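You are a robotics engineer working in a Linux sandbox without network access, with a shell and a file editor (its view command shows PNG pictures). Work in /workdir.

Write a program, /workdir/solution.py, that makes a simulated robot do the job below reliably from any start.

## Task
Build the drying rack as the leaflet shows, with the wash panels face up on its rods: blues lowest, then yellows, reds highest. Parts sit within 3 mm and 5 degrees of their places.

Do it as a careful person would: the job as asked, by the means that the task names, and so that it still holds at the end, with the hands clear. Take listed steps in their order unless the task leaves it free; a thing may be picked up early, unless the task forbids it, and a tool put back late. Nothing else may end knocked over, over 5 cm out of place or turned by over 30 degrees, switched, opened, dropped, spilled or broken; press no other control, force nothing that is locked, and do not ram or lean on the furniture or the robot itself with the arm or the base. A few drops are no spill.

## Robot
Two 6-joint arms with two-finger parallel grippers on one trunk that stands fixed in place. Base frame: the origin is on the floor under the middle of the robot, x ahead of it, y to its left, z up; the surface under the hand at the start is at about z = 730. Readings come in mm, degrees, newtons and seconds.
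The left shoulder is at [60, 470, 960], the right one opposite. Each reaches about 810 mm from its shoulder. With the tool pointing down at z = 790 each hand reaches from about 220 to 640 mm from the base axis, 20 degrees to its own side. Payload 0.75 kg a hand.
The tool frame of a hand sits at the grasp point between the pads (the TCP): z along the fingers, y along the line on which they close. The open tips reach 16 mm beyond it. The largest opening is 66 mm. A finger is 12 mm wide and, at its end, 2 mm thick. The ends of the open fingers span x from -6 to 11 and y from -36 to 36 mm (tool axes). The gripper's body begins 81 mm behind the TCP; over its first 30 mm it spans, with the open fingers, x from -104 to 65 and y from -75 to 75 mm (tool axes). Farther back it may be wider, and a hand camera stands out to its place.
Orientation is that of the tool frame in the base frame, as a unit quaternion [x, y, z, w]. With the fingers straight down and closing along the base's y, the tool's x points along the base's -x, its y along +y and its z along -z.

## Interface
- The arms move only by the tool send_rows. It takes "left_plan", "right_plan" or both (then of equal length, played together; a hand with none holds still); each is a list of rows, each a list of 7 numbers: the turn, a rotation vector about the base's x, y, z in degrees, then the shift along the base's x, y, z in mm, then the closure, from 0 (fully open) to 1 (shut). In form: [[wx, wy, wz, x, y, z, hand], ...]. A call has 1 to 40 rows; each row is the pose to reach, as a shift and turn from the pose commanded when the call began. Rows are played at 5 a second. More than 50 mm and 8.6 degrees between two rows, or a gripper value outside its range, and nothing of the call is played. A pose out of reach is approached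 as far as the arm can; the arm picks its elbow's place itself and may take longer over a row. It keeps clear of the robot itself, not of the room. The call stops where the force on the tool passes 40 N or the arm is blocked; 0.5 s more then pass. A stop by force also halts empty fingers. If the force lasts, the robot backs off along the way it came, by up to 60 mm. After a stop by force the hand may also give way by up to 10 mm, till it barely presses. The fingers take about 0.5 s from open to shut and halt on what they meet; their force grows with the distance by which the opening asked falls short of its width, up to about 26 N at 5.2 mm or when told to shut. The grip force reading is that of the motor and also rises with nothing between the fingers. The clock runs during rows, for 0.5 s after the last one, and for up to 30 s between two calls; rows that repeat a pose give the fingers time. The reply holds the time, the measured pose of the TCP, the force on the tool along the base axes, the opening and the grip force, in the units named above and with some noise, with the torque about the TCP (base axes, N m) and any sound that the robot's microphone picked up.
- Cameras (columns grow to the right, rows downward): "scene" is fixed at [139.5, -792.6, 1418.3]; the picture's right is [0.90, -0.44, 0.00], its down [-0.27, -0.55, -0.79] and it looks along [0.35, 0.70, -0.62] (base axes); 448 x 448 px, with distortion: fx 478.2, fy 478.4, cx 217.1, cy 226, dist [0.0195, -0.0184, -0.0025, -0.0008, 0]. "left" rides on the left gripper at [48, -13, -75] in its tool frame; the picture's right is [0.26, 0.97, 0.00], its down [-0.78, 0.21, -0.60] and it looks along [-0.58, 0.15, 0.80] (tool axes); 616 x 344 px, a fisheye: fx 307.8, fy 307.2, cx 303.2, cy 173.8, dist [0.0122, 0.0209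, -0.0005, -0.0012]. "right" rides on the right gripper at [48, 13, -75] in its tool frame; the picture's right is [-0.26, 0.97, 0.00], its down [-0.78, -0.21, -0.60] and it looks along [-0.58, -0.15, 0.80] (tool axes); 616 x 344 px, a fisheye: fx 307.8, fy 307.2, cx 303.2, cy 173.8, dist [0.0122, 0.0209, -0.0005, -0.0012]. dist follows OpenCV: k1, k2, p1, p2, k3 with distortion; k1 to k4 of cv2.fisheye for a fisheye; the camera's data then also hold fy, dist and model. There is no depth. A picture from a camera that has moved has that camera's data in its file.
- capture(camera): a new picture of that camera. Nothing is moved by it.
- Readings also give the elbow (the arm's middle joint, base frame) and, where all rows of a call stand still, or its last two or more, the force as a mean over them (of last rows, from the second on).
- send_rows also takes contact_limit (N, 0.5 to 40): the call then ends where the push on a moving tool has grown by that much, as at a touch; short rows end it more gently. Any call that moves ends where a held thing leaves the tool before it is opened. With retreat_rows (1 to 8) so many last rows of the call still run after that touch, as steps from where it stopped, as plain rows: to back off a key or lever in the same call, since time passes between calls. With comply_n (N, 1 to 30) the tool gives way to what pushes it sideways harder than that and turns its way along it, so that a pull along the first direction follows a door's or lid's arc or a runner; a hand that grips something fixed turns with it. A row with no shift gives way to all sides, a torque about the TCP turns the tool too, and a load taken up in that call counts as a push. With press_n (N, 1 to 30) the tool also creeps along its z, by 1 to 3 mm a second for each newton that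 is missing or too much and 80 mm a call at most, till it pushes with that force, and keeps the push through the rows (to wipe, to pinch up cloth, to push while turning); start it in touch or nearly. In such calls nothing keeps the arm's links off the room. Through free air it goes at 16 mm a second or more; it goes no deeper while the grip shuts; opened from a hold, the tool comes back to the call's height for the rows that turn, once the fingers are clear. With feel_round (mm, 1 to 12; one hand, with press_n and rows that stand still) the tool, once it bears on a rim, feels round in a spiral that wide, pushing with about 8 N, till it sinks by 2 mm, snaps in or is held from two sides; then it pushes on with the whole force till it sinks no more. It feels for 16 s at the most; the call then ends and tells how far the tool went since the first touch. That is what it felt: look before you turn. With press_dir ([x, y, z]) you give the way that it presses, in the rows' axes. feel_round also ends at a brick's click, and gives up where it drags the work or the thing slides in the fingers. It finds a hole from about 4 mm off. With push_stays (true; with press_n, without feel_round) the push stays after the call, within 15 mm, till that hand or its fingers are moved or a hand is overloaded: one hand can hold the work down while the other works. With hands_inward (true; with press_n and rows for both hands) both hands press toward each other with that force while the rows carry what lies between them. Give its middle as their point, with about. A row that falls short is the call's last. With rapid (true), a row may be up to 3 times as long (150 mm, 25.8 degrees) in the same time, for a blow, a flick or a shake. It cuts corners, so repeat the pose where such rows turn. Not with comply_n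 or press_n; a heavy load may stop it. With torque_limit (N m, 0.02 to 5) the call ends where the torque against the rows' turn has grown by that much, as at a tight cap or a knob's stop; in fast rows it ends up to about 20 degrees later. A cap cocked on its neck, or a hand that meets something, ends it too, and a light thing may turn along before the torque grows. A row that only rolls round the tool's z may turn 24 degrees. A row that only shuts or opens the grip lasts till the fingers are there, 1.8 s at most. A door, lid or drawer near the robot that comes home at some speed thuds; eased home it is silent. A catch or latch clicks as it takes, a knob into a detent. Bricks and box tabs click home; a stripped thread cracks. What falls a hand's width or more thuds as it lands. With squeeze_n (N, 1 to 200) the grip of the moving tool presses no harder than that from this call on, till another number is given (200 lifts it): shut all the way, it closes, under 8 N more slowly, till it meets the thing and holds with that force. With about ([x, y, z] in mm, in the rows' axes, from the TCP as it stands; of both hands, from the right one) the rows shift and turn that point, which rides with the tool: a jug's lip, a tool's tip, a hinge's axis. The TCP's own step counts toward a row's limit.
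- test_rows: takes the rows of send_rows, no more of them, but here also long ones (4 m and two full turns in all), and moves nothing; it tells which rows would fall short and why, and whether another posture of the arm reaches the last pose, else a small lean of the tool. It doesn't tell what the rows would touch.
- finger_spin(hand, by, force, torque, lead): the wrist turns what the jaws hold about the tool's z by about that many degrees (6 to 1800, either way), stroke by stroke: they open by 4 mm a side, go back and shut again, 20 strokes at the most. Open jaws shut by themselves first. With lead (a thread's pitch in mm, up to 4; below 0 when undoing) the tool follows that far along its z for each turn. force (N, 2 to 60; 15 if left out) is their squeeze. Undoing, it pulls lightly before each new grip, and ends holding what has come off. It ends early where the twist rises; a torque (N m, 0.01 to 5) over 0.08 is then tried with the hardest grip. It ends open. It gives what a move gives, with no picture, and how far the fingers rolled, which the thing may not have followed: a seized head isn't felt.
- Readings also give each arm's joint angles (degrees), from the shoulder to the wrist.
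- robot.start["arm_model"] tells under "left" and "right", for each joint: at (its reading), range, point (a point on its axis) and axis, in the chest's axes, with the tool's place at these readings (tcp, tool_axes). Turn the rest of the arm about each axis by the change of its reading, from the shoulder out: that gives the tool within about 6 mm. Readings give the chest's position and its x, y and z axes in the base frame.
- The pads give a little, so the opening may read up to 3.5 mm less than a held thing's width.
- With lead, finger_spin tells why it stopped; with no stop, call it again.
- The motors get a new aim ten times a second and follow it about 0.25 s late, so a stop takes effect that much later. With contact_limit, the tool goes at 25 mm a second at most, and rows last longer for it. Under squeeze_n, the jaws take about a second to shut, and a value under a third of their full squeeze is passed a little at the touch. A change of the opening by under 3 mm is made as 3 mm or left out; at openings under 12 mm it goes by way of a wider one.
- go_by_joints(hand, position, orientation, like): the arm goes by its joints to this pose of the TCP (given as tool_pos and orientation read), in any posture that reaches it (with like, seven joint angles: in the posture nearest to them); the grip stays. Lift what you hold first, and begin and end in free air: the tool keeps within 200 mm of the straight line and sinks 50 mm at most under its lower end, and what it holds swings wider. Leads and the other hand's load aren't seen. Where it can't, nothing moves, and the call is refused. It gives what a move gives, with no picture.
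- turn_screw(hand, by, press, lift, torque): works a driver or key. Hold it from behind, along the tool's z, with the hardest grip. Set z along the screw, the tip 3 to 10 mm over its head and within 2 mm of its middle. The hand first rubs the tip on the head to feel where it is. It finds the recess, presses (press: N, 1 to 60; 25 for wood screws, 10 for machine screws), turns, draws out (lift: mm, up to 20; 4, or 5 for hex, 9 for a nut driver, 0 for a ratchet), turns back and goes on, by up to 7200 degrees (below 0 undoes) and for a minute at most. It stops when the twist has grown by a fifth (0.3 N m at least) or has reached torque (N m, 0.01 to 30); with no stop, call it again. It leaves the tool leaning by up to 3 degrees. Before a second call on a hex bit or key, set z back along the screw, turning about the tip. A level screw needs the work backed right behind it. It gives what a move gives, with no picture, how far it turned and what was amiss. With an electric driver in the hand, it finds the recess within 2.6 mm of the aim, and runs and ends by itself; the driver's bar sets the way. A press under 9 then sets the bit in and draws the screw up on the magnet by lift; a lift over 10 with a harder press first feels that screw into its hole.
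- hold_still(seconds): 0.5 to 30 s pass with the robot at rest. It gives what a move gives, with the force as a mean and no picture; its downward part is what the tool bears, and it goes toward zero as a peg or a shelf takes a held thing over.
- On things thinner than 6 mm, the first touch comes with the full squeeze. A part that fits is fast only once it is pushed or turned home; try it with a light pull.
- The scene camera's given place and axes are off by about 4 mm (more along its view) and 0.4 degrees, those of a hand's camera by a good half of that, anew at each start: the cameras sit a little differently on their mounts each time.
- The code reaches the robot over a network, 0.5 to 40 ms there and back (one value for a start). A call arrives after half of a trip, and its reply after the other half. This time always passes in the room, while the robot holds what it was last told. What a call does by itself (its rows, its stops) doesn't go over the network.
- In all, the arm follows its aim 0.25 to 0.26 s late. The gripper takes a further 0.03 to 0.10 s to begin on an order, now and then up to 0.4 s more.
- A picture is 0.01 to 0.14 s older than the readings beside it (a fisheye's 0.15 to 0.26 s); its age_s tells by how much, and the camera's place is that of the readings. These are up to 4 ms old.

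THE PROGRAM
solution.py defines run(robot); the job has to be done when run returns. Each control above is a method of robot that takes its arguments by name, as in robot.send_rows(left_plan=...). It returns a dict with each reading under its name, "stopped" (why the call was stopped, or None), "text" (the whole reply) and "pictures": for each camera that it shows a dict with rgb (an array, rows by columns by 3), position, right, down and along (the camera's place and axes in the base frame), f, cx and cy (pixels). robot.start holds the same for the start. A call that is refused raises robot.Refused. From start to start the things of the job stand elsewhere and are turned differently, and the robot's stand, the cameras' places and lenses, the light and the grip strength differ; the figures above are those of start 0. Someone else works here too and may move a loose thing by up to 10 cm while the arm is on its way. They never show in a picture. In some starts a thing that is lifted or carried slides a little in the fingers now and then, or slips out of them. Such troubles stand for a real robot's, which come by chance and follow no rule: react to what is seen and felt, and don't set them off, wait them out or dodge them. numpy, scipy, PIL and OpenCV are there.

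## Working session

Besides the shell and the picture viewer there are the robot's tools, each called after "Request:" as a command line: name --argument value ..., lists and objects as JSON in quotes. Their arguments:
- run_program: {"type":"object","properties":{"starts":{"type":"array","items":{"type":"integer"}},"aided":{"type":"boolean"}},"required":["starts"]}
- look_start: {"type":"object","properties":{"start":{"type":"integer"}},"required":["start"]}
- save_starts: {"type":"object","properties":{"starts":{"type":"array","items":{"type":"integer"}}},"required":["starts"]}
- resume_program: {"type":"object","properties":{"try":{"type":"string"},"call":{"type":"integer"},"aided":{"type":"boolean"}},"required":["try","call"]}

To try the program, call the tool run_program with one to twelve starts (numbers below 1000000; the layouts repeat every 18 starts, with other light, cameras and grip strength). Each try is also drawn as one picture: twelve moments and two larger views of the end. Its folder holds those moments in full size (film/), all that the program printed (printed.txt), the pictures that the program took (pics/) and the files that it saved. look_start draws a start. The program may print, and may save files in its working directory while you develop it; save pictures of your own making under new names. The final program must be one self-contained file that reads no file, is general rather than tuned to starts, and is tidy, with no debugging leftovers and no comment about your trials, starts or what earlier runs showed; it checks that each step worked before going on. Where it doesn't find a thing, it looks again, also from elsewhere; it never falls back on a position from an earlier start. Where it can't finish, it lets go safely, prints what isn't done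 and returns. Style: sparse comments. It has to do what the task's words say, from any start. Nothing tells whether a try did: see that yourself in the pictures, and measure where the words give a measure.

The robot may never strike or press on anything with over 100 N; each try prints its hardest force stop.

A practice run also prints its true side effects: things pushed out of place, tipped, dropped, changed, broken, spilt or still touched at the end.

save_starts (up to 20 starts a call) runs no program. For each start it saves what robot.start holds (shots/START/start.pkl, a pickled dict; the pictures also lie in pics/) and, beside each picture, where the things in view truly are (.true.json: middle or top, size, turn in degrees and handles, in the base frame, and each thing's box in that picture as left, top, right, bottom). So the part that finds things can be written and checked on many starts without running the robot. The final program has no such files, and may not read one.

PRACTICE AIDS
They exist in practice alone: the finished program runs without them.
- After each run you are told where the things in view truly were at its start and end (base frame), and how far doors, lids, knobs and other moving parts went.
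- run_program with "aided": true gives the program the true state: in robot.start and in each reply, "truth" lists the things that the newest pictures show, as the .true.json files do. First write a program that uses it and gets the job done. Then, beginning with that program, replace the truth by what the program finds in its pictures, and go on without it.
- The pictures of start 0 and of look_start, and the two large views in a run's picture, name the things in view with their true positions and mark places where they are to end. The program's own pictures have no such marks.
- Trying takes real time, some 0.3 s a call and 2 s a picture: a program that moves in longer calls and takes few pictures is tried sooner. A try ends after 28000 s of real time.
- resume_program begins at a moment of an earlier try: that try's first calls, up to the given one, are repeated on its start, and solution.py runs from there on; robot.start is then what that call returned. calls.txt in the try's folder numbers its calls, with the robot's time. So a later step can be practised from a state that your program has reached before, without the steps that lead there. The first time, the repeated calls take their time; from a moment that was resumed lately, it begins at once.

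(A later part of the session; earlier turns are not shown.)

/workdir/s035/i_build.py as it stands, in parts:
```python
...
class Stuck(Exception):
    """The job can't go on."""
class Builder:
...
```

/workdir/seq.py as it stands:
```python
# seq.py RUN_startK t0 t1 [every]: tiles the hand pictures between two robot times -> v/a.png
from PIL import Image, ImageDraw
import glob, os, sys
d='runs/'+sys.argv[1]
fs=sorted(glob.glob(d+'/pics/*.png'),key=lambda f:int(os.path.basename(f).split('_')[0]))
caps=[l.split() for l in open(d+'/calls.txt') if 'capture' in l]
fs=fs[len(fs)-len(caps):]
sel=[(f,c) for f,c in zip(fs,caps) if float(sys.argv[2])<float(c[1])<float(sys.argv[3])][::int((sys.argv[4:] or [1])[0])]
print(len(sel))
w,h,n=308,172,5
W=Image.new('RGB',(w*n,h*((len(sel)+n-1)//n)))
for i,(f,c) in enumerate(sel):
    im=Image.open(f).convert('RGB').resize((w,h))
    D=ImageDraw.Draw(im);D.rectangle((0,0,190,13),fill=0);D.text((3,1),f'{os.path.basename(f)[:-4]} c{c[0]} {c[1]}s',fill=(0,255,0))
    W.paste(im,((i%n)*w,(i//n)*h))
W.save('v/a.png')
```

View /workdir/v/a.png

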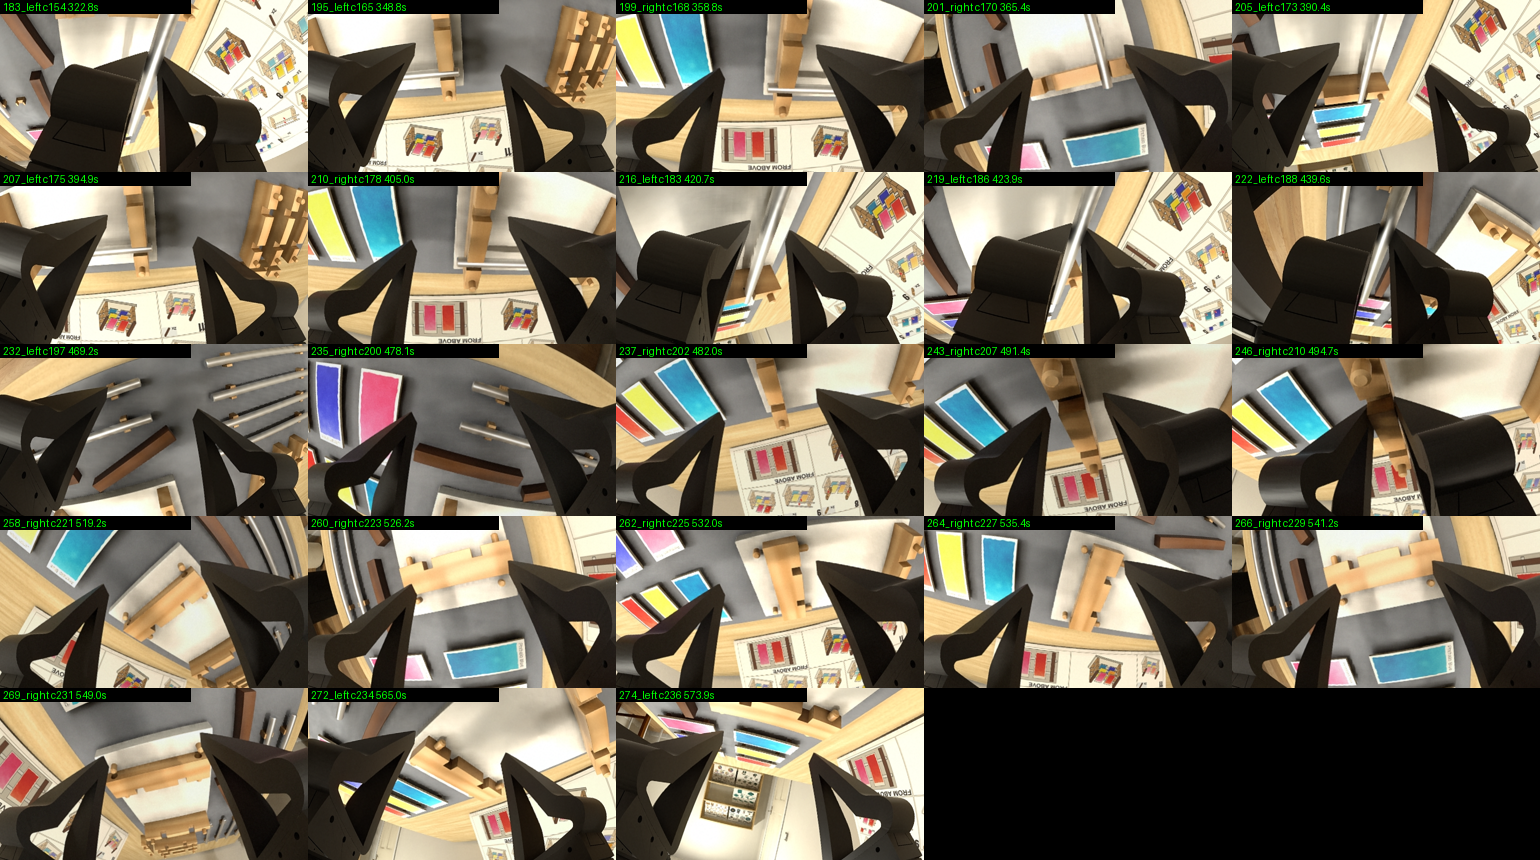

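```bash
cd /workdir; cat mk.py; cat pr.txt | head -20; sed -n 193,222p s/i_build.py; sed -n 23,49p s/i_build.py; sed -n 541,597p s/i_build.py; sed -n 66,105p s/h_table.py; sed -n 205,225p s/h_table.py; cat > solution.py <<'E'
def run(robot):
    pass
E
```

```text
# mk.py dev [patch code] | final
import sys,glob,re
src=''.join(open(f).read() for f in sorted(glob.glob('/workdir/s/*.py')))
if sys.argv[1]=='final':
    src=''.join(l for l in src.splitlines(True) if not l.rstrip().endswith('# dev'))
else:
    src+='''

import pickle,collections,traceback,time as _t
np.set_printoptions(precision=1,suppress=True,linewidth=220)
VIEWS=collections.deque(maxlen=1);SEARCHES=collections.deque(maxlen=0);REC=[];LOGF=None
def log(*a):
    print(len(REC),*[('%.1f'%x if isinstance(x,(float,np.floating)) else x) for x in a],file=LOGF,flush=True)
def _slim(o):
    o=dict(o)
    if 'pictures' in o: o['pictures']={k:{a:b for a,b in p.items() if a!='rgb'} for k,p in o['pictures'].items()}
    return o
class _Rec:
    def __init__(s,r): s.r=r;s.start=r.start;s.Refused=r.Refused
    def __getattr__(s,n):
        def f(**k):
            o=getattr(s.r,n)(**k);REC.append((n,k,_slim(o)))
            if o.get('stopped'): log('STOPPED',o['stopped'])
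            if 'sound' in o.get('text','').lower() or 'thud' in o.get('text',''): log('SOUND',[l for l in o['text'].splitlines() if 'sound' in l.lower() or 'thud' in l])
            return o
        return f
_run=run
def run(robot):
    global LOGF
    LOGF=open('log.txt','w');t0=_t.process_time()
    try: _run(_Rec(robot))
    except Exception: log(traceback.format_exc());print(traceback.format_exc()[-300:])
    pickle.dump((_slim(robot.start),REC),open('rec.pkl','wb'));log('cpu',_t.process_time()-t0)
'''+(sys.argv[2] if len(sys.argv)>2 else '')+'\n'
open('/workdir/solution.py','w').write(src);compile(src,'s','exec');print(len(src.splitlines()),'lines')
S_={'arms': [([0.6803887710781829, -0.2547558677651391, 0.080882620782567, -1.75671119843327, 0.7576142394863452, 1.2150285708171114, 0.16486895949211028, 0.6351745592170753, -0.682867300181536, 0.5522458070430489, 1.9526251184245118, 1.2512177231043573, -0.12336831413962211, 0.1440901696946127, 0.11751931954391794], [0.4334909393984569, -0.1874663271183278, -0.2945755047335809, 0.0218823900796816, 0.06186331013150194, 0.056692128284356325], 1.2, -0.0008326476271472427), ([-0.13380431128264927, -0.40309895114766275, 0.2648445812917268, 0.8549714023049859, -0.6723155182627946, 2.4572350501459392, -0.34842049035464556, -0.5740838439954513, -1.343701608873039, 1.7526928645617406, 3.9246183108876895, -3.631735542287488, -0.12047478867901777, 0.039505792808372124, 0.03342592986928437], [0.07878297161547249, 0.12129743462364811, 0.27172898988942384, -0.005691746535232384, -0.07678346264749913, 0.00191332367856534], 1.2, 0.3)], 'things': [('MAT', [[0.9999973498553015, -0.00230223406668288, -8.21060668619239e-07, 389.24053273268925], [0.0023022340644692123, 0.9999973498520345, -2.6869352717852785e-06, 55.3023964390942], [8.27244446604654e-07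, 2.6850378771777234e-06, 0.9999999999960529, 730.0047252590575], [0.0, 0.0, 0.0, 1.0]], None, False, None), ('BASE', [[0.9999563182148988, -0.009251349035905493, -0.001331992161571045, 454.1029483808051], [0.009252208018671918, 0.9999569924869198, 0.0006401744269730218, 56.939510762636004], [0.001326012398832944, -0.0006524703315693725, 0.9999989079861947, 742.034586445629], [0.0, 0.0, 0.0, 1.0]], None, False, None), ('PANEL', [[0.9999565393270792, -0.009227418592906373, -0.001331992161571041, 456.0001991939739], [0.009228277559536157, 0.9999572136196617, 0.0006401744269730213, 21.374496502907846], [0.001326028013037651, -0.0006524385979357462, 0.9999989079861921, 794.5599387398743], [0.0, 0.0, 0.0, 1.0]], 'phthalo', True, 2.5), ('PANEL', [[0.9998788297316088, -0.015509727638671842, -0.0013319921615710408, 453.6437668244385], [0.015510590824769722, 0.9998794986141981, 0.0006401744269730211, 91.50556739135017], [0.0013219027236660965, -0.0006607568422658205, 0.999998907986192, 866.5119824449343], [0.0, 0.0, 0.0, 1.0]], 'scarlet', True, 2.5), ('PANEL', [[0.9999653738826781, -0.00821442831567449, -0.0013319921615710412, 454.86868308707955], [0.0082152865987852, 0.9999660490450732, 0.0006401744269730214, 20.19278715681331], [0.0013266882722252993, -0.0006510949575728517, 0.9999989079861923, 830.5592273811126], [0.0, 0.0, 0.0, 1.0]], 'lemon', True, 2.5), ('PANEL', [[0.9998221875597402, -0.01881007868491838, -0.0013319921615710408, 453.98826002579347], [0.018810944074185217, 0.9998228535894503, 0.0006401744269730211, 93.00325000128562], [0.0013197144725972999, -0.000665116626054539, 0.999998907986192, 794.5114039034463], [0.0, 0.0, 0.0, 1.0]], 'ultramarine', True, 2.5), ('PANEL', [[0.999956911339247, 0.009187015932862475, -0.0013319921615710408, 455.4835937835747], [-0.009186169528068359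, 0.9999576013342342, 0.0006401744269730211, 91.22319936618203], [0.0013378169795409886, -0.0006279109369080687, 0.999998907986192, 830.5145745351452], [0.0, 0.0, 0.0, 1.0]], 'gamboge', True, 2.5), ('SIDE', [[0.9999682447798909, -0.007857176891360904, -0.001331992161571041, 455.20657007778715], [0.00785803493320612, 0.9999689202488757, 0.0006401744269730213, -33.105526239774164], [0.0013269207998721038, -0.0006506209390295701, 0.9999989079861921, 759.5937201658598], [0.0, 0.0, 0.0, 1.0]], None, True, 2.5), ('SIDE', [[0.9999012646305115, -0.01398880935538336, -0.001331992161571041, 452.7869596451398], [0.013989671523055625, 0.999901934825306, 0.0006401744269730213, 147.03747630252826], [0.0013229062615139047, -0.0006587453519261044, 0.9999989079861921, 795.4752135033897], [0.0, 0.0, 0.0, 1.0]], None, True, 2.5), ('SIDE', [[0.9999483668741522, -0.0100741938929806, -0.001331992161571041, 453.3203362971401], [0.010075053430303753, 0.9999490404391069, 0.0006401744269730213, 147.13340505837692], [0.0013254750425327165, -0.0006535612649628468, 0.9999989079861921, 831.4759018590216], [0.0, 0.0, 0.0, 1.0]], None, True, 2.5), ('SIDE', [[0.9999978917330582, 0.0015627943936615703, -0.001331992161571041, 455.33294887732717], [-0.0015619427527513636, 0.9999985752547605, 0.0006401744269730213, -32.54771291614327], [0.0013329907248269856, -0.0006380925818109561, 0.9999989079861921, 831.5936100284787], [0.0, 0.0, 0.0, 1.0]], None, True, 2.5), ('SIDE', [[0.9999736497028107, -0.0071362242760489615, -0.001331992161571041, 453.23733328430325], [0.0071370818306759525, 0.9999743257902455, 0.0006401744269730213, 147.1202093476693], [0.0013273895354382194, -0.0006496640952415727, 0.9999989079861921, 759.4757211220247], [0.0, 0.0, 0.0, 1.0]], None, True, 2.5), ('SIDE', [[0.9999418453584197, -0.010701948330825448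, -0.0013319921615710408, 454.7074954370432], [0.010702808290835784, 0.9999425183836335, 0.0006401744269730211, -32.66282673130988], [0.0013250644828684216, -0.0006543932546088664, 0.999998907986192, 795.5928113089504], [0.0, 0.0, 0.0, 1.0]], None, True, 2.5), ('CAP', [[0.0036252030879241714, 0.9999934249167949, -8.958655111606845e-05, 336.8328134149464], [-0.9999934280804444, 0.00362519937814031, -4.153780112190864e-05, 137.06036294636382], [-4.12127588980144e-05, 8.9736545325354e-05, 0.9999999951244303, 741.9971686280797], [0.0, 0.0, 0.0, 1.0]], None, False, 2.5), ('CAP', [[0.0020039160533470166, 0.9999959254206324, -0.0020330918775375894, 337.4834835888786], [-0.9999952502946542, 0.001999145441956558, -0.0023458059663363103, -26.69120747582469], [-0.002341731961803662, 0.0020377830191842107, 0.999995181854285, 742.1685148416707], [0.0, 0.0, 0.0, 1.0]], None, False, 2.5), ('ROD', [[-0.010137211038673441, -0.9999477300085412, -0.001331992161571041, 425.96256258097014], [0.999948403519326, -0.010138070618443235, 0.0006401744269730213, 57.006941024831264], [-0.0006536447956584151, -0.0013254338521954275, 0.9999989079861921, 861.4971909600032], [0.0, 0.0, 0.0, 1.0]], None, True, 2.1), ('ROD', [[-0.01046359238270934, -0.9999443679682014, -0.001331992161571041, 426.16363189325847], [0.9999450411983843, -0.010464452182266557, 0.0006401744269730213, 57.48562834698622], [-0.0006540773810508611, -0.0013252204326203957, 0.9999989079861921, 825.4971130267872], [0.0, 0.0, 0.0, 1.0]], None, True, 2.1), ('ROD', [[-0.008799180764179326, -0.9999603993232719, -0.001331992161571041, 481.93250212083], [0.9999610739836494, -0.008800039441960774, 0.0006401744269730213, 55.52544196815378], [-0.0006518706591907004, -0.0013263073019188368, 0.9999989079861921, 861.5726909810106], [0.0, 0.0, 0.0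, 1.0]], None, True, 2.1), ('ROD', [[-0.010268927809224308, -0.9999463860220338, -0.001331992161571041, 425.83522529077186], [0.9999470594195856, -0.010269787477704009, 0.0006401744269730213, 57.958565954046776], [-0.0006538193810967049, -0.0013253477401569992, 0.9999989079861921, 789.4963335158571], [0.0, 0.0, 0.0, 1.0]], None, True, 2.1), ('ROD', [[-0.008752129351650878, -0.9999608122465048, -0.001331992161571041, 481.91567376933216], [0.9999614869472855, -0.0087529879976864, 0.0006401744269730213, 57.477288991271436], [-0.0006518082513786306, -0.0013263379730942167, 0.9999989079861921, 789.5713404167604], [0.0, 0.0, 0.0, 1.0]], None, True, 2.1), ('ROD', [[-0.009423801864537076, -0.9999547078519582, -0.001331992161571041, 481.83747849466846], [0.9999553819758337, -0.009424660963575951, 0.0006401744269730213, 57.99980427867637], [-0.0006526990066270538, -0.001325899853754045, 0.9999989079861921, 825.5709410724035], [0.0, 0.0, 0.0, 1.0]], None, True, 2.1), ('PANEL', [[0.9999861974161598, 0.003165879573429563, 0.0041931114575402256, 319.3692277847569], [0.00418311537528094, 0.0031574893594723, -0.9999862658090365, -165.15366782023526], [-0.0031790757974452, 0.9999900036837723, 0.003144202538440789, 768.1841264920299], [0.0, 0.0, 0.0, 1.0]], 'rose', False, 2.5)], 'fix': [('BODY', [[1.0, 0.0, 0.0, 0.0], [0.0, 1.0, 0.0, 0.0], [0.0, 0.0, 1.0, 0.0], [0.0, 0.0, 0.0, 1.0]], None, False, None), ('LEAFLET', [[0.9970953229609669, 0.07616375075250129, -8.210606686192389e-07, 623.5955968044109], [-0.0761637507544518, 0.9970953229575362, -2.686935271785278e-06, 105.82357454141473], [6.140286842162721e-07, 2.7416656527149567e-06, 0.9999999999960528, 730.0050534259185], [0.0, 0.0, 0.0, 1.0]], None, False, None), ('STANDS[ROD][0]', [[0.009673379776001344, 0.9999532117571277, -4.5070526450135674e-06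, 248.75357330152002], [-0.9999531314039799, 0.009673380805518736, 0.0004008730046068961, 339.23807722035], [0.00040089784689994145, 6.290445902746643e-07, 0.999999919640257, 753.4826498621082], [0.0, 0.0, 0.0, 1.0]], None, False, None), ('STANDS[ROD][0]', [[0.006884524462421816, 0.9999763013806348, 1.7892063137277664e-07, 329.19041377591606], [-0.9999762999160708, 0.006884524462022365, -5.41211285336649e-05, 340.06305036312267], [-5.412107772110363e-05, 1.9368184238509496e-07, 0.9999999985354356, 753.4903192404456], [0.0, 0.0, 0.0, 1.0]], None, False, None), ('STANDS[ROD][0]', [[0.012192669224524498, 0.9999256666083027, -8.667302880070012e-06, 368.94955419205013], [-0.9999254880842273, 0.012192672226901163, 0.0005975144235561433, 339.9369374659966], [0.0005975756858655603, 1.3813613394253504e-06, 0.9999998214506796, 753.4658068055795], [0.0, 0.0, 0.0, 1.0]], None, False, None), ('STANDS[ROD][0]', [[0.004552132925682389, 0.9999896389862887, -2.428798861627291e-06, 289.29289801308585], [-0.9999895481327131, 0.00455213354743362, 0.00042626927908094006, 339.8349167822046], [0.00042627591871587274, 4.883390556326809e-07, 0.9999999091442973, 753.4910133204078], [0.0, 0.0, 0.0, 1.0]], None, False, None), ('STANDS[ROD][0]', [[0.005391121169669392, 0.999985467800503, -5.856665580896436e-07, 250.05983130304543], [-0.9999854608538915, 0.005391121201251565, 0.00011786867047398717, 54.882679767910524], [0.00011787011498235158, -4.978624163511319e-08, 0.9999999930533167, 753.4851927373575], [0.0, 0.0, 0.0, 1.0]], None, False, None), ('STANDS[ROD][0]', [[0.004441724390469661, 0.9999901354864907, 3.761571799838653e-06, 290.6839149962209], [-0.9999898774223932, 0.00444172594661353, -0.0007184172620848361, 54.74090358531542], [-0.0007184268831191125, -5.705222474995336e-07, 0.9999997419312109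, 753.4855257422669], [0.0, 0.0, 0.0, 1.0]], None, False, None), ('STANDS[PANEL][0]', [[0.9999985892426022, -0.0016744831939175737, 0.00013273597695657638, 465.7723366535068], [0.0016744654243949762, 0.9999985891212592, 0.0001338694659162432, -144.59010060665508], [-0.00013295995185306383, -0.0001336470152549167, 0.9999999822300631, 752.0304662647884], [0.0, 0.0, 0.0, 1.0]], None, False, None), ('STANDS[PANEL][0]', [[0.9999975866814245, -0.0021968554523743543, 2.1388041418557903e-05, 313.8004798436806], [0.0021968550562963102, 0.9999975867394393, 1.8524582590254973e-05, -144.85461890576053], [-2.1428685633907433e-05, -1.8477551457601076e-05, 0.9999999995996958, 751.985175771433], [0.0, 0.0, 0.0, 1.0]], None, False, None), ('STANDS[PANEL][0]', [[0.9999976770911848, -0.002138672289869496, 0.0002681288333381334, 465.9747903632262], [0.0021386717146651885, 0.9999977130360763, 2.431955211313365e-06, -314.243111638844], [-0.00026813342129238524, -1.8585100103567321e-06, 0.9999999640505068, 752.0332092038285], [0.0, 0.0, 0.0, 1.0]], None, False, None), ('STANDS[PANEL][0]', [[0.9999986715909156, -0.0015858738133314898, 0.0003765908286668558, 465.79944158246747], [0.0015858932283990424, 0.9999987411566561, -5.126178813125392e-05, -229.38869459772798], [-0.000376509059870576, 5.185895287968885e-05, 0.9999999277757855, 752.0361851044358], [0.0, 0.0, 0.0, 1.0]], None, False, None), ('STANDS[PANEL][0]', [[0.9999970843039624, -0.0024128245753881525, -9.829111006022706e-05, 313.9453852633425], [0.0024128364666641234, 0.9999970817802785, 0.00012104177580728133, -229.76620909816808], [9.799877065385484e-05, -0.00012127858326095745, 0.9999999878438727, 752.024550930599], [0.0, 0.0, 0.0, 1.0]], None, False, None), ('STANDS[PANEL][0]', [[0.9999946274435324, -0.0032651622204815435, -0.0002894818566028569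, 314.18725087281933], [0.003265150693482309, 0.999994668569899, -4.028308267254265e-05, -314.6429684761303], [0.0002896118440502398, 3.933766436456894e-05, 0.9999999572887631, 752.0328907010426], [0.0, 0.0, 0.0, 1.0]], None, False, None)], 'stands': [('ROD', [[0.009673379776001344, 0.9999532117571277, -4.5070526450135674e-06, 248.75357330152002], [-0.9999531314039799, 0.009673380805518736, 0.0004008730046068961, 339.23807722035], [0.00040089784689994145, 6.290445902746643e-07, 0.999999919640257, 753.4826498621082], [0.0, 0.0, 0.0, 1.0]]), ('ROD', [[0.006884524462421816, 0.9999763013806348, 1.7892063137277664e-07, 329.19041377591606], [-0.9999762999160708, 0.006884524462022365, -5.41211285336649e-05, 340.06305036312267], [-5.412107772110363e-05, 1.9368184238509496e-07, 0.9999999985354356, 753.4903192404456], [0.0, 0.0, 0.0, 1.0]]), ('ROD', [[0.012192669224524498, 0.9999256666083027, -8.667302880070012e-06, 368.94955419205013], [-0.9999254880842273, 0.012192672226901163, 0.0005975144235561433, 339.9369374659966], [0.0005975756858655603, 1.3813613394253504e-06, 0.9999998214506796, 753.4658068055795], [0.0, 0.0, 0.0, 1.0]]), ('ROD', [[0.004552132925682389, 0.9999896389862887, -2.428798861627291e-06, 289.29289801308585], [-0.9999895481327131, 0.00455213354743362, 0.00042626927908094006, 339.8349167822046], [0.00042627591871587274, 4.883390556326809e-07, 0.9999999091442973, 753.4910133204078], [0.0, 0.0, 0.0, 1.0]]), ('ROD', [[0.005391121169669392, 0.999985467800503, -5.856665580896436e-07, 250.05983130304543], [-0.9999854608538915, 0.005391121201251565, 0.00011786867047398717, 54.882679767910524], [0.00011787011498235158, -4.978624163511319e-08, 0.9999999930533167, 753.4851927373575], [0.0, 0.0, 0.0, 1.0]]), ('ROD', [[0.004441724390469661, 0.9999901354864907, 3.761571799838653e-06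, 290.6839149962209], [-0.9999898774223932, 0.00444172594661353, -0.0007184172620848361, 54.74090358531542], [-0.0007184268831191125, -5.705222474995336e-07, 0.9999997419312109, 753.4855257422669], [0.0, 0.0, 0.0, 1.0]]), ('PANEL', [[0.9999985892426022, -0.0016744831939175737, 0.00013273597695657638, 465.7723366535068], [0.0016744654243949762, 0.9999985891212592, 0.0001338694659162432, -144.59010060665508], [-0.00013295995185306383, -0.0001336470152549167, 0.9999999822300631, 752.0304662647884], [0.0, 0.0, 0.0, 1.0]]), ('PANEL', [[0.9999975866814245, -0.0021968554523743543, 2.1388041418557903e-05, 313.8004798436806], [0.0021968550562963102, 0.9999975867394393, 1.8524582590254973e-05, -144.85461890576053], [-2.1428685633907433e-05, -1.8477551457601076e-05, 0.9999999995996958, 751.985175771433], [0.0, 0.0, 0.0, 1.0]]), ('PANEL', [[0.9999976770911848, -0.002138672289869496, 0.0002681288333381334, 465.9747903632262], [0.0021386717146651885, 0.9999977130360763, 2.431955211313365e-06, -314.243111638844], [-0.00026813342129238524, -1.8585100103567321e-06, 0.9999999640505068, 752.0332092038285], [0.0, 0.0, 0.0, 1.0]]), ('PANEL', [[0.9999986715909156, -0.0015858738133314898, 0.0003765908286668558, 465.79944158246747], [0.0015858932283990424, 0.9999987411566561, -5.126178813125392e-05, -229.38869459772798], [-0.000376509059870576, 5.185895287968885e-05, 0.9999999277757855, 752.0361851044358], [0.0, 0.0, 0.0, 1.0]]), ('PANEL', [[0.9999970843039624, -0.0024128245753881525, -9.829111006022706e-05, 313.9453852633425], [0.0024128364666641234, 0.9999970817802785, 0.00012104177580728133, -229.76620909816808], [9.799877065385484e-05, -0.00012127858326095745, 0.9999999878438727, 752.024550930599], [0.0, 0.0, 0.0, 1.0]]), ('PANEL', [[0.9999946274435324, -0.0032651622204815435, -0.0002894818566028569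, 314.18725087281933], [0.003265150693482309, 0.999994668569899, -4.028308267254265e-05, -314.6429684761303], [0.0002896118440502398, 3.933766436456894e-05, 0.9999999572887631, 752.0328907010426], [0.0, 0.0, 0.0, 1.0]])], 'lost': []}
def take_stock(self):
    tb=self.table
    for a,(e,s,b,o) in zip(self.arms,S_['arms']): a.error,a.slack,a.blur,a.overrun=np.array(e),np.array(s),b,o
    def mk(n,T,c,h,l):
        t=Thing(eval(n),np.array(T));t.colour,t.leeway=c,l
        if h: t.set(t.T,tb.things[1])
        return t
    for x in S_['things']: tb.things.append(mk(*x))
    tb.fixtures=[mk(*x) for x in S_['fix']];tb.mat,tb.base=tb.things[:2];tb.stands=[(eval(n),np.array(T)) for n,T in S_['stands']]
    self.lost=[(eval(n),np.array(p)) for n,p in S_['lost']];self.until=len(self.filled())+3
Builder.take_stock=take_stock
_adv=Builder.advance
def advance(self,step,avoid):
    if len(self.filled())>=self.until and not self.lost: print('test done');self.slots=[];raise Stuck('x')
    return _adv(self,step,avoid)
Builder.advance=advance
    def near(self, point, loose_only=False):
        """The parts around a point that a falling thing may have hit."""
        exposed = [] if loose_only else self.exposed()
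        return [part for part in self.table.things[2:] if (part in exposed or not self.slot_of(part))
                and norm((apply(part.T, part.shape.skin) - point)[:, :2], axis=1).min() < 80]

    def lose(self, part):
        self.table.things.remove(part)
        self.lost.append((part.shape, part.middle))

    def seen(self, part, views):
        """Refits a part if the views bear it out; None if they show too little of it."""
        start, things, offset = part.local, self.table.things, 0
        if part.shape is ROD and part.holder:
            centred = shifted(start, -Y * start[1, 3])
            offset = rod_offset(part.holder.T @ centred, views, [thing for thing in things if thing is not part])
            fit(part, [start if offset is None else centred @ pose(X * offset)], IN_NOTCH, views, things)
        elif fit(part, [start], RESTING, views, things).min() < 0.65:
            starts = [shifted(start, d) for d in grid((0, -4, 4), (0, -4, 4), [0])]
            fit(part, starts + (on_pegs(start) if part in self.table.rack() else []), RESTING, views, things)
        if part.shape is CAP and len(views) > 1 and not self.slot_of(part):
            fit_roll(part, views, things)
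        verdict = True if part.shape is ROD and part.holder and self.table.pinned(part) else borne_out([part], views, things)
        verdict = None if verdict and offset is None else verdict
        log('  seen', part.shape.name, verdict, 100 * support(part, views, things)[0], support(part, views, things)[1], gap(part.local, start), part.local[:3, 3])  # dev
        if not verdict:
            part.local = start
        elif not part.holder:
            self.table.lift_out(part)
        return verdict
class Slot:
    """A place on the rack, in the base's frame."""

    def __init__(self, shape, x, y, z, yaw=0, colour=None, below=None):
        self.shape, self.local, self.colour, self.below = shape, pose((x, y, z), rot(Z * yaw)), colour, below

    def __str__(self):
        x, y, z = self.local[:3, 3]
        where = ('far' if x > 0 else 'near') if self.shape is ROD else 'left' if y > 0 else 'right'
        return f'the {where} {self.colour + " " if self.colour else ""}{self.shape.name}, {z:.0f} mm up'

    def takes(self, part):
        return part.shape is self.shape and part.colour == self.colour

    def miss(self, local):
        """How far a pose in the base's frame is from this place."""
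        if self.shape is ROD:
            axis = local[:3, 0] * np.sign(local[1, 0])
            return np.r_[local[:3, 3] - self.local[:3, 3], angle(Y, axis) * unit(np.cross(Y, axis))]
        return min((gap(T, self.local) for T in local @ symmetries(self.shape)), key=lambda d: norm(d[3:]))

    def fits(self, local, leeway):
        miss = self.miss(local)
        loose = miss[:3] * LOOSE[self.shape]
        return norm(loose) < leeway and norm(miss[:2] - loose[:2]) < 4 and abs(miss[2]) < 2.2 and norm(miss[3:5]) < 2 and abs(miss[5]) < 3.5


    def slot_of(self, part):
        local = inv(self.table.base.T) @ part.T
        return next((slot for slot in self.slots if slot.takes(part) and slot.fits(local, part.leeway)), None)

    def filled(self):
        """The parts that sit in their slots, by slot."""
        slots = {self.slot_of(part): part for part in self.table.things[2:] if part.holder not in self.arms}
        return {slot: slots[slot] for slot in self.slots if slot in slots}

    def exposed(self):
        return list(self.filled().values())[-4:]

    def goal(self, slot):
        below = self.filled().get(slot.below)
        return below.T @ pose(Z * SIDE_HEIGHT) if below else self.table.base.T @ slot.local

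    def plan(self, parts, slot, with_berths, start, planned=()):
        table, shape, berths = self.table, parts[0].shape, []
        terrain = table.terrain(parts[0] if slot and len(parts) == 1 else None)
        tipping = shape is CAP and start[2, 2] < 0.7 or shape is PANEL and (start[2, 2] < -0.3 or abs(start[2, 1]) > 0.7)
        if with_berths:
            # To tip a cap the hand leans so far that its body has room only beside the mat.
            at_rim, fallen = tipping and shape is CAP, FACE_DOWN if shape is PANEL else LYING
            yaws = range(0, 360, 30) if tipping else range(-60, 61, 15) if shape is PANEL else range(0, 180, 15)
            berths += [(T, penalty) for T, penalty in table.berths(shape, terrain, bool(slot), UPRIGHT, yaws, at_rim)
                       if not tipping or T[2, 3] < MAT_Z + 1]
            if shape is SIDE or tipping:
                berths += table.berths(shape, terrain, bool(slot), fallen, range(0, 360, 30), at_rim)[::2 - tipping]
            elif slot and shape is PANEL:
                berths += table.perches(slot.local[2, 3], terrain)
            berths += [(self.goal(other), 0) for step in self.steps if slot in step and shape is ROD
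                       for other in step if other is not slot and other not in self.filled()]
            berths += planned
        berths = [(T, penalty) for T, penalty in berths if slot or norm((T - start)[:2, 3]) > 110]
        if not berths and not slot:
            raise Stuck('no free place on the mat')
        return Plan(self.arms, shape, start, self.goal(slot) if slot else None, berths, terrain, tipping)

    def next_move(self, step):
        """The slot to work on and the parts that may go there; a stray part on the rack goes first."""
        table, filled = self.table, self.filled()
        for slot, part in filled.items():
            part.set(table.base.T @ nudged(slot.local, slot.miss(inv(table.base.T) @ part.T) * [1, 1, 0, 0, 0, 1]), table.base)
            part.leeway = max(part.leeway, LEEWAY[part.shape])
        due = self.slots[:self.slots.index(step[-1]) + 1]
        strays = [part for part in table.things[2:] if table.on_rack(part) and self.slot_of(part) not in due]
        waiting = [slot for slot in step if slot not in filled]
        if strays:
            part = max(strays, key=lambda part: part.middle[2])
            free = [slot for slot in waiting if slot.takes(part) and not any(
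                inside(apply(inv(self.goal(slot)) @ other.T, other.shape.skin), slot.shape.body, 2).any()
                for other in strays if other is not part)]
            return min(free, key=lambda slot: norm(self.goal(slot)[:3, 3] - part.middle), default=None), [part]
        slot = waiting[0]
        taken = [filled.get(other) for other in self.slots[:self.slots.index(slot)]]
        return slot, [part for part in table.things[2:] if slot.takes(part) and part not in taken]

    def align(self, view):
        """Lays a new view onto the known things, and follows the base, which slides easily."""
        self.base.doubt, self.base.offset = (2, 2, 0.05, 0.02, 0.02, 1), np.zeros(6)
        adjust([view, self.base], [view], [thing for thing in self.things if thing.holder not in self.arms],
               self.things, (7, 5, 4, 3, 2, 2))
        view.arm.slack = view.slack

    def rack(self):
        return [self.base] + [thing for thing in self.things if thing.holder is self.base and thing.shape in (SIDE, CAP)]

    def align_to_rack(self, views, without):
        for view in views:
            view.offset = np.zeros(6)
        adjust(views, views, [thing for thing in self.rack() if thing is not without], self.things, (3, 2, 2))

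    def find_base(self, views, rack):
        before = self.base.local
        for T in [before] + [T for _, T in proposals(BASE, UPRIGHT, MAT_Z, views, 4, self.area())]:
            self.base.local, self.base.doubt, self.base.offset = T, (10, 10, 0.05, 0.02, 0.02, 5), np.zeros(6)
            adjust([self.base], views, rack, self.things, (16, 11, 8, 5, 4, 3, 2, 2))
            if borne_out(rack, views, self.things):
                return True
        self.base.local = before
        return False

    def on_rack(self, part):
        return inside(apply(inv(self.base.T) @ part.T, part.shape.skin), BASE.body + [[0, 0, 0], [0, 0, 300]], 3).any()

    def lift_out(self, part):
        """Corrects a fit that has sunk into the mat or the table."""
        points = apply(part.T, part.shape.skin)
        over_mat = (np.abs(apply(inv(self.mat.T), points)[:, :2]) < MAT.high[:2] - 4).all(1)
        part.set(raised(part.T, max(0, (np.where(over_mat, MAT_Z, TABLE_Z) - points[:, 2]).max())))

    def pinned(self, part):
        """Whether something lies on the part."""
        swept = np.vstack([apply(raised(part.T, dz), part.shape.skin) for dz in range(2, 20, 2)])
        return any(other.middle[2] > part.middle[2] + 2 and inside(apply(inv(other.T), swept), other.shape.body, -0.3).any()
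                   for other in self.things[2:])

                found.append((T, abs(x) / 12 + abs(yaw) / 20))
        return found


def borne_out(things, views, others):
    """Whether the views show these things where they are thought to be; None if they show too little of them."""
    hits, counts = np.sum([(shares * counts, counts) for shares, counts in (support(t, views, others) for t in things)], 0)
    if counts.sum() < 25:
        return None
    return bool((hits > 0.38 * counts)[counts > 12].all() and hits.sum() > 0.5 * counts.sum())


def certain(shape, shares, score):
    """Whether edges and colours leave no doubt that a thing is there."""
    least = 0.72 if shape is ROD else 0.25 if shares.min() < 0.75 else 0.1
    return shares.min() > 0.53 and shares.mean() > (0.6 if shape is PANEL else 0.66) and score > least
```

Request:
resume_program --try "035_start125" --call 178

```text
start 125: the program ran to its end; ended at 405 s after 0 calls; force stops 0; side effects: none; picture: runs/039_start125/film.png
truly, at the start (base frame, mm): notched side middle [525.0, 170.0, 765.0], turned -90.0 degrees; rack rod middle [299.0, 290.0, 754.0], turned -90.0 degrees; ultramarine wash panel middle [364.0, -280.0, 753.0], turned -90.0 degrees; notched side middle [620.0, 297.0, 753.0], turned -4.0 degrees; rack rod middle [339.0, 290.0, 754.0], turned -90.0 degrees; phthalo blue wash panel middle [516.0, -195.0, 753.0], turned -90.0 degrees; notched side middle [525.0, 266.0, 765.0], turned -90.0 degrees; rack rod middle [379.0, 290.0, 754.0], turned -90.0 degrees; gamboge wash panel middle [364.0, -365.0, 753.0], turned -90.0 degrees; notched side middle [525.0, 314.0, 765.0], turned -90.0 degrees; rack rod middle [419.0, 290.0, 754.0], turned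 -90.0 degrees; lemon yellow wash panel middle [516.0, -280.0, 753.0], turned -90.0 degrees; notched side middle [525.0, 362.0, 765.0], turned -90.0 degrees; rack rod middle [300.0, 5.0, 754.0], turned -90.0 degrees; scarlet wash panel middle [516.0, -365.0, 753.0], turned -90.0 degrees; notched side middle [509.0, 456.0, 761.0], turned -60.0 degrees
truly, at the end (base frame, mm): notched side middle [505.0, 96.0, 783.0], turned -90.0 degrees; rack rod middle [299.0, 290.0, 754.0], turned -90.0 degrees; ultramarine wash panel middle [364.0, -280.0, 753.0], turned -90.0 degrees; notched side middle [620.0, 297.0, 753.0], turned -4.0 degrees; rack rod middle [339.0, 290.0, 754.0], turned -90.0 degrees; phthalo blue wash panel middle [516.0, -195.0, 753.0], turned -90.0 degrees; notched side middle [525.0, 266.0, 765.0], turned -90.0 degrees; rack rod middle [379.0, 290.0, 754.0], turned -90.0 degrees; gamboge wash panel middle [364.0, -365.0, 753.0], turned -90.0 degrees; notched side middle [525.0, 314.0, 765.0], turned -90.0 degrees; rack rod middle [419.0, 290.0, 754.0], turned -90.0 degrees; lemon yellow wash panel middle [516.0, -280.0, 753.0], turned -90.0 degrees; notched side middle [525.0, 362.0, 765.0], turned -90.0 degrees; rack rod middle [300.0, 5.0, 754.0], turned -90.0 degrees; scarlet wash panel middle [516.0, -365.0, 753.0], turned -90.0 degrees; notched side middle [505.0, -85.0, 783.0], turned 90.0 degrees
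```

```bash
cd /workdir && cp final035.py solution.py
```

```text
(no output)
```

```bash
cd /workdir && cat > p040.txt <<'E'
_adv=Builder.advance
def advance(self,step,avoid):
    if len(REC)>215 and not self.lost: print('test done');self.slots=[];raise Stuck('x')
    return _adv(self,step,avoid)
Builder.advance=advance
E
python mk.py dev "$(cat p040.txt)"
```

```text
2060 lines
```

Request:
run_program --starts '[125]'

```text
start 125: the program ran to its end; ended at 489 s after 230 calls; force stops 0; side effects: none; picture: runs/040_start125/film.png
truly, at the start (base frame, mm): notched side middle [525.0, 170.0, 765.0], turned -90.0 degrees; rack rod middle [299.0, 290.0, 754.0], turned -90.0 degrees; ultramarine wash panel middle [364.0, -280.0, 753.0], turned -90.0 degrees; notched side middle [620.0, 297.0, 753.0], turned -4.0 degrees; rack rod middle [339.0, 290.0, 754.0], turned -90.0 degrees; phthalo blue wash panel middle [516.0, -195.0, 753.0], turned -90.0 degrees; notched side middle [525.0, 266.0, 765.0], turned -90.0 degrees; rack rod middle [379.0, 290.0, 754.0], turned -90.0 degrees; gamboge wash panel middle [364.0, -365.0, 753.0], turned -90.0 degrees; notched side middle [525.0, 314.0, 765.0], turned -90.0 degrees; rack rod middle [419.0, 290.0, 754.0], turned -90.0 degrees; lemon yellow wash panel middle [516.0, -280.0, 753.0], turned -90.0 degrees; notched side middle [525.0, 362.0, 765.0], turned -90.0 degrees; rack rod middle [300.0, 5.0, 754.0], turned -90.0 degrees; scarlet wash panel middle [516.0, -365.0, 753.0], turned -90.0 degrees; notched side middle [509.0, 456.0, 761.0], turned -60.0 degrees
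truly, at the end (base frame, mm): notched side middle [509.0, 146.0, 750.0], turned 10.0 degrees; rack rod middle [300.0, 290.0, 754.0], turned -90.0 degrees; ultramarine wash panel middle [364.0, -280.0, 753.0], turned -90.0 degrees; notched side middle [620.0, 297.0, 753.0], turned -4.0 degrees; rack rod middle [340.0, 290.0, 754.0], turned -90.0 degrees; phthalo blue wash panel middle [516.0, -195.0, 753.0], turned -90.0 degrees; notched side middle [506.0, -85.0, 783.0], turned 90.0 degrees; rack rod middle [380.0, 290.0, 754.0], turned -90.0 degrees; gamboge wash panel middle [364.0, -365.0, 753.0], turned -90.0 degrees; notched side middle [525.0, 314.0, 765.0], turned -90.0 degrees; rack rod middle [420.0, 290.0, 754.0], turned -90.0 degrees; lemon yellow wash panel middle [516.0, -280.0, 753.0], turned -90.0 degrees; notched side middle [525.0, 362.0, 765.0], turned -90.0 degrees; rack rod middle [477.0, 4.0, 790.0], turned -90.0 degrees; scarlet wash panel middle [516.0, -365.0, 753.0], turned -90.0 degrees; notched side middle [505.0, 95.0, 783.0], turned -90.0 degrees
test done
Stopped: x. Not in place:
```

```bash
cd /workdir && cp final035.py solution.py; python sm.py 040; awk '$1>125' runs/040_start125/log.txt | grep -v "settle\|found\|  down" | cut -c1-200 | head -70
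```

```text
start125 DROP@79 search@82 lS<0.3,-0.1 rS<* rS>0.7,0.1 fR<0.1,-1.3 nR<0.0,-1.0 test done
Stopped: x. Not in place: 

127   look 51 left [-0.3 -1.1 -0.1 -0.1  0.   0. ] [-0.1  0.3 -0.7] s38/73 s89/89 s90/106 s92/72
127   in hand [87.8 91.4] [39. 33.] [-0.3  0.7  0.2  0.2  0.3  0.3] 0.1 True
127   scan 0.0 16.0 [92.5 89.2]
127   to False 8.7 [449.2   1.3 759.4]
129   look 52 left [-0.1 -0.1  0.3 -0.1  0.1  0. ] [0.1 0.1 0.7] m92/27 b89/65 p51/64 s58/80 c96/53 r130/51 r103/44 s93/130 s94/34
129   in hand [95.1 88.6] [39. 33.] [ 0.3 -0.2  0.2  0.   0.   0.1] -0.1 True
129   to False 8.8 [449.2   1.3 759.4]
131   in hand [97.6 86.1] [40. 34.] [ 0.5 -0.1  0.3 -0.  -0.   0. ] -0.3 True
133   in hand [97.6 91.7] [39. 34.] [ 0.3 -0.   0.3  0.1  0.1  0.1] -0.2 True
135   in hand [97.6 88.6] [40. 33.] [ 0.1 -0.1  0.3  0.   0.1  0. ] -0.2 True
137   in hand [97.5 88.6] [38. 33.] [ 0.2 -0.   0.2  0.2 -0.   0. ] 0.0 True
143   look 57 left [-0.   0.2  0.3 -0.1  0.1 -0. ] [ 0.1  0.7 -0.1] m89/65 b90/174 p83/201 s89/184 c78/58 r128/35 r73/32 s94/156 s80/137
143   seen side True [93.8 84.6] [95. 89.] [-0.1 -0.   0.1 -0.  -0.1 -0. ] [449.1   1.3 759.5]
143   placed [449.1   1.3 777.5]
143 plan the right side, 18 mm up 6.5 True right from [449.1   1.3 777.5] grasp [ -0.    0.   35.1   0.  -22.    0. ] 38.0
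146   look 58 right [ 0.7 -0.4 -0.1  0.1  0.2  0. ] [-0.2  0.7  0. ] m96/48 b94/58 s88/125 c97/63 r104/142 r97/141 r116/76 r129/38 r65/32 s95/112
146   seen side True [90.3 87.7] [70. 55.] [-0.2  0.1  0.   0.   0.   0.1] [448.9   1.3 759.5]
151   between side True [91.2 86.4] [78. 57.] [ 0.3  0.3 -0.2  0.1  0.  -0. ]
152   gripped 14.9 [ 1.4 -1.  -0.3  0.1 -0.2 -0.2]
154   look 60 right [ 0.  -0.4 -0.5  0.   0.  -0. ] [-0.2  0.4  0.1] m94/27 b97/44 s16/73 c93/54 r130/52 r73/43
154   in hand [83.3 88.1] [34. 40.] [ 0.7  0.   1.  -0.1 -0.5 -0.3] -0.9 True
154   scan 0.8 3.5 [89.5 88.1]
154   to True 1.1 [505.8 -81.3 759.3]
156   look 61 right [-0.  -0.2  0.  -0.  -0.  -0. ] [ 0.1 -0.1 -0.1] m87/21 b79/55 p89/190 p93/78 p84/105 p88/144 p94/69 s54/73 s94/92
156   in hand [94.3 73.2] [33. 39.] [ 0.3 -0.2  0.8 -0.5  0.3 -0.3] -0.3 True
156   to True 1.1 [505.8 -81.4 759.3]
158   in hand [91.7 83.3] [34. 40.] [ 0.6 -0.3  1.  -0.6  0.2 -0.4] -0.6 True
160   in hand [97.1 81. ] [33. 40.] [ 0.3 -0.2  0.8 -0.4  0.3 -0.3] -0.5 True
162   in hand [73.5 82.5] [32. 38.] [-0.  -0.  -1.3 -0.3  0.7 -0.1] 2.1 True
162   SLID
162   to True 1.1 [505.8 -81.4 759.3]
164   look 65 right [-0.1 -0.2  0.2 -0.   0.  -0. ] [ 0.2  0.1 -0. ] b85/51 p88/175 p94/86 p81/100 p88/136 p96/62 s51/72 s91/112
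164   in hand [88.2 76.2] [32. 40.] [ 0.1 -0.4 -1.4 -0.5  0.7 -0.3] 2.3 True
164   to True 1.1 [506.  -81.4 759.3]
166   in hand [79.4 72.5] [32. 38.] [ 0.1 -0.  -1.6 -0.3  0.7 -0.3] 2.5 True
168   in hand [88.2 82.9] [32. 39.] [ 0.1 -0.3 -1.5 -0.5  0.7 -0.3] 2.3 True
170   in hand [97.1 82.9] [32. 39.] [ 0.2 -0.5 -1.4 -0.5  0.4 -0.3] 1.9 True
170   put [-0.  -0.2 14.9  0.2  0.3 -0.1]
172   look 69 right [-0.4 -0.4 -0.1 -0.1  0.1  0. ] [-0.7  0.8 -0.1] m94/21 p92/64 p83/166 p96/121 s36/126
172   caged [-0.3 -1.   0.4 -0.7 -0.2 -0.5] [50.  76.8] [66. 54.]
177   look 70 right [ 0.1 -0.5 -0.3 -0.1  0.  -0. ] [-0.2 -1.5 -0. ] m95/67 b64/97 p98/134 p78/61 s87/185 c98/55 r130/52 r74/44 s94/98
177   seen side True [89.8 92.3] [96. 89.] [-0.2  0.9  0.1  0.2  0.  -0.1] [  0.7 -89.9  17.6]
177   seen side True [95.2 92.5] [60. 38.] [-0.   0.4 -0.1  0.1  0.1  0. ] [ 0.3 90.3 17.4]
177   placed [ 0.7  0.1  0.1  0.2  0.  -0. ]
177 plan the far rod, 48 mm up 7.7 True left from [342.    5.8 753.5] grasp [  0.9   0.   10.4   0.  -12.    0. ] 28.0
180   look 71 left [-0.8  0.  -0.1 -0.1  0.   0. ] [ 0.2 -1.1  0.1] m96/44 b86/58 p96/187 p79/69 p84/187 c96/50 c93/112 r115/77 r76/83 s83/21
180   seen rod True [112.5  76.3] [70. 12.] [-0.2  0.4 -0.1  0.  -0.  -0.7] [341.9   6.2 753.4]
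184   between rod True [ 86.8 106.9] [76. 11.] [ 0.4  0.  -0.1  0.  -0.  -0.4]
185   gripped 8.6 [ 1.8 -0.6  1.3 -0.3 -0.1  0.3]
187   look 73 left [-0.9 -0.3  0.1 -0.1  0.1  0.1] [-0.2  0.  -0.4] b78/53 p88/42 p81/56 c96/53 r126/23 r60/35
187   to True 2.5 [532.3   6.9 789.3]
189   look 74 left [-0.2  0.1 -0.  -0.   0.2 -0. ] [0.9 0.1 0.5] m90/29 s83/21 c97/59 r124/33 s90/92
189   to True 2.6 [533.2   7.2 789.3]
192   put [-0.1  0.  13.8  0.1  0.   0.3]
197   look 75 left [-0.2 -0.6 -0.1 -0.   0.1 -0. ] [-0.4  0.3 -0. ] m89/24 b96/56 s91/184 s93/116 r83/38 s82/36 s82/137 s76/129
200   look 76 right [-0.3 -0.2 -0.3 -0.1 -0.  -0.1] [-0.2  0.1 -0.4] m96/27 b94/95 p95/43 p81/146 p97/179 s87/136 r89/51
200   seen rod True [130.2 102. ] [52. 48.] [ 0.1 -1.3  0.   0.  -0.  -0. ] [28.1 -1.3 47.5]
200   seen side True [89.2 80.7] [91. 55.] [-0.5 -0.   0.1  0.1  0.   0. ] [-0.2 90.2 17.6]
200   seen side True [91.3 88.3] [90. 58.] [-0.   0.1  0.1  0.   0.   0.1] [  0.6 -89.9  17.6]
200   placed [ 0.1 -1.3  0.   0.   0.  -0. ]
200 plan the near rod, 48 mm up 6.6 True left from [301.4   5.4 753.5] grasp [  0.9   0.   10.4   0.  -12.    0. ] 28.0
203   look 77 left [-0.6 -0.   0.2 -0.1 -0.  -0. ] [-0.2 -0.8 -0.1] m96/53 b73/63 p90/201 p84/201 c97/66 c94/63 r105/85
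203   seen rod True [108.   76.3] [73. 12.] [-0.2 -0.3 -0.   0.  -0.   0. ] [301.2   5.  753.4]
210   between rod True [115.6  94.5] [75. 11.] [-0.6  0.3 -0.   0.   0.   0. ]
211   gripped 8.6 [ 1.5  2.1  0.6 -0.2 -0.2 -0.1]
213   look 79 left [-0.5 -0.3  0.1 -0.1  0.  -0. ] [-0.3 -0.   0.2] b76/45 p71/40 p75/54 c84/66 c73/22 r125/35
213   to True 1.4 [476.2   6.4 789.3]
215   look 80 left [-0.5 -0.2  0.1 -0.2  0.1 -0. ] [1.2 0.3 0.1] b89/45 p73/28 c95/56 r121/35 r114/63 s83/94
215   to True 1.4 [477.4   6.6 789.3]
220   put [ 0.2  0.  13.2 -0.1 -0.1  0. ]
```

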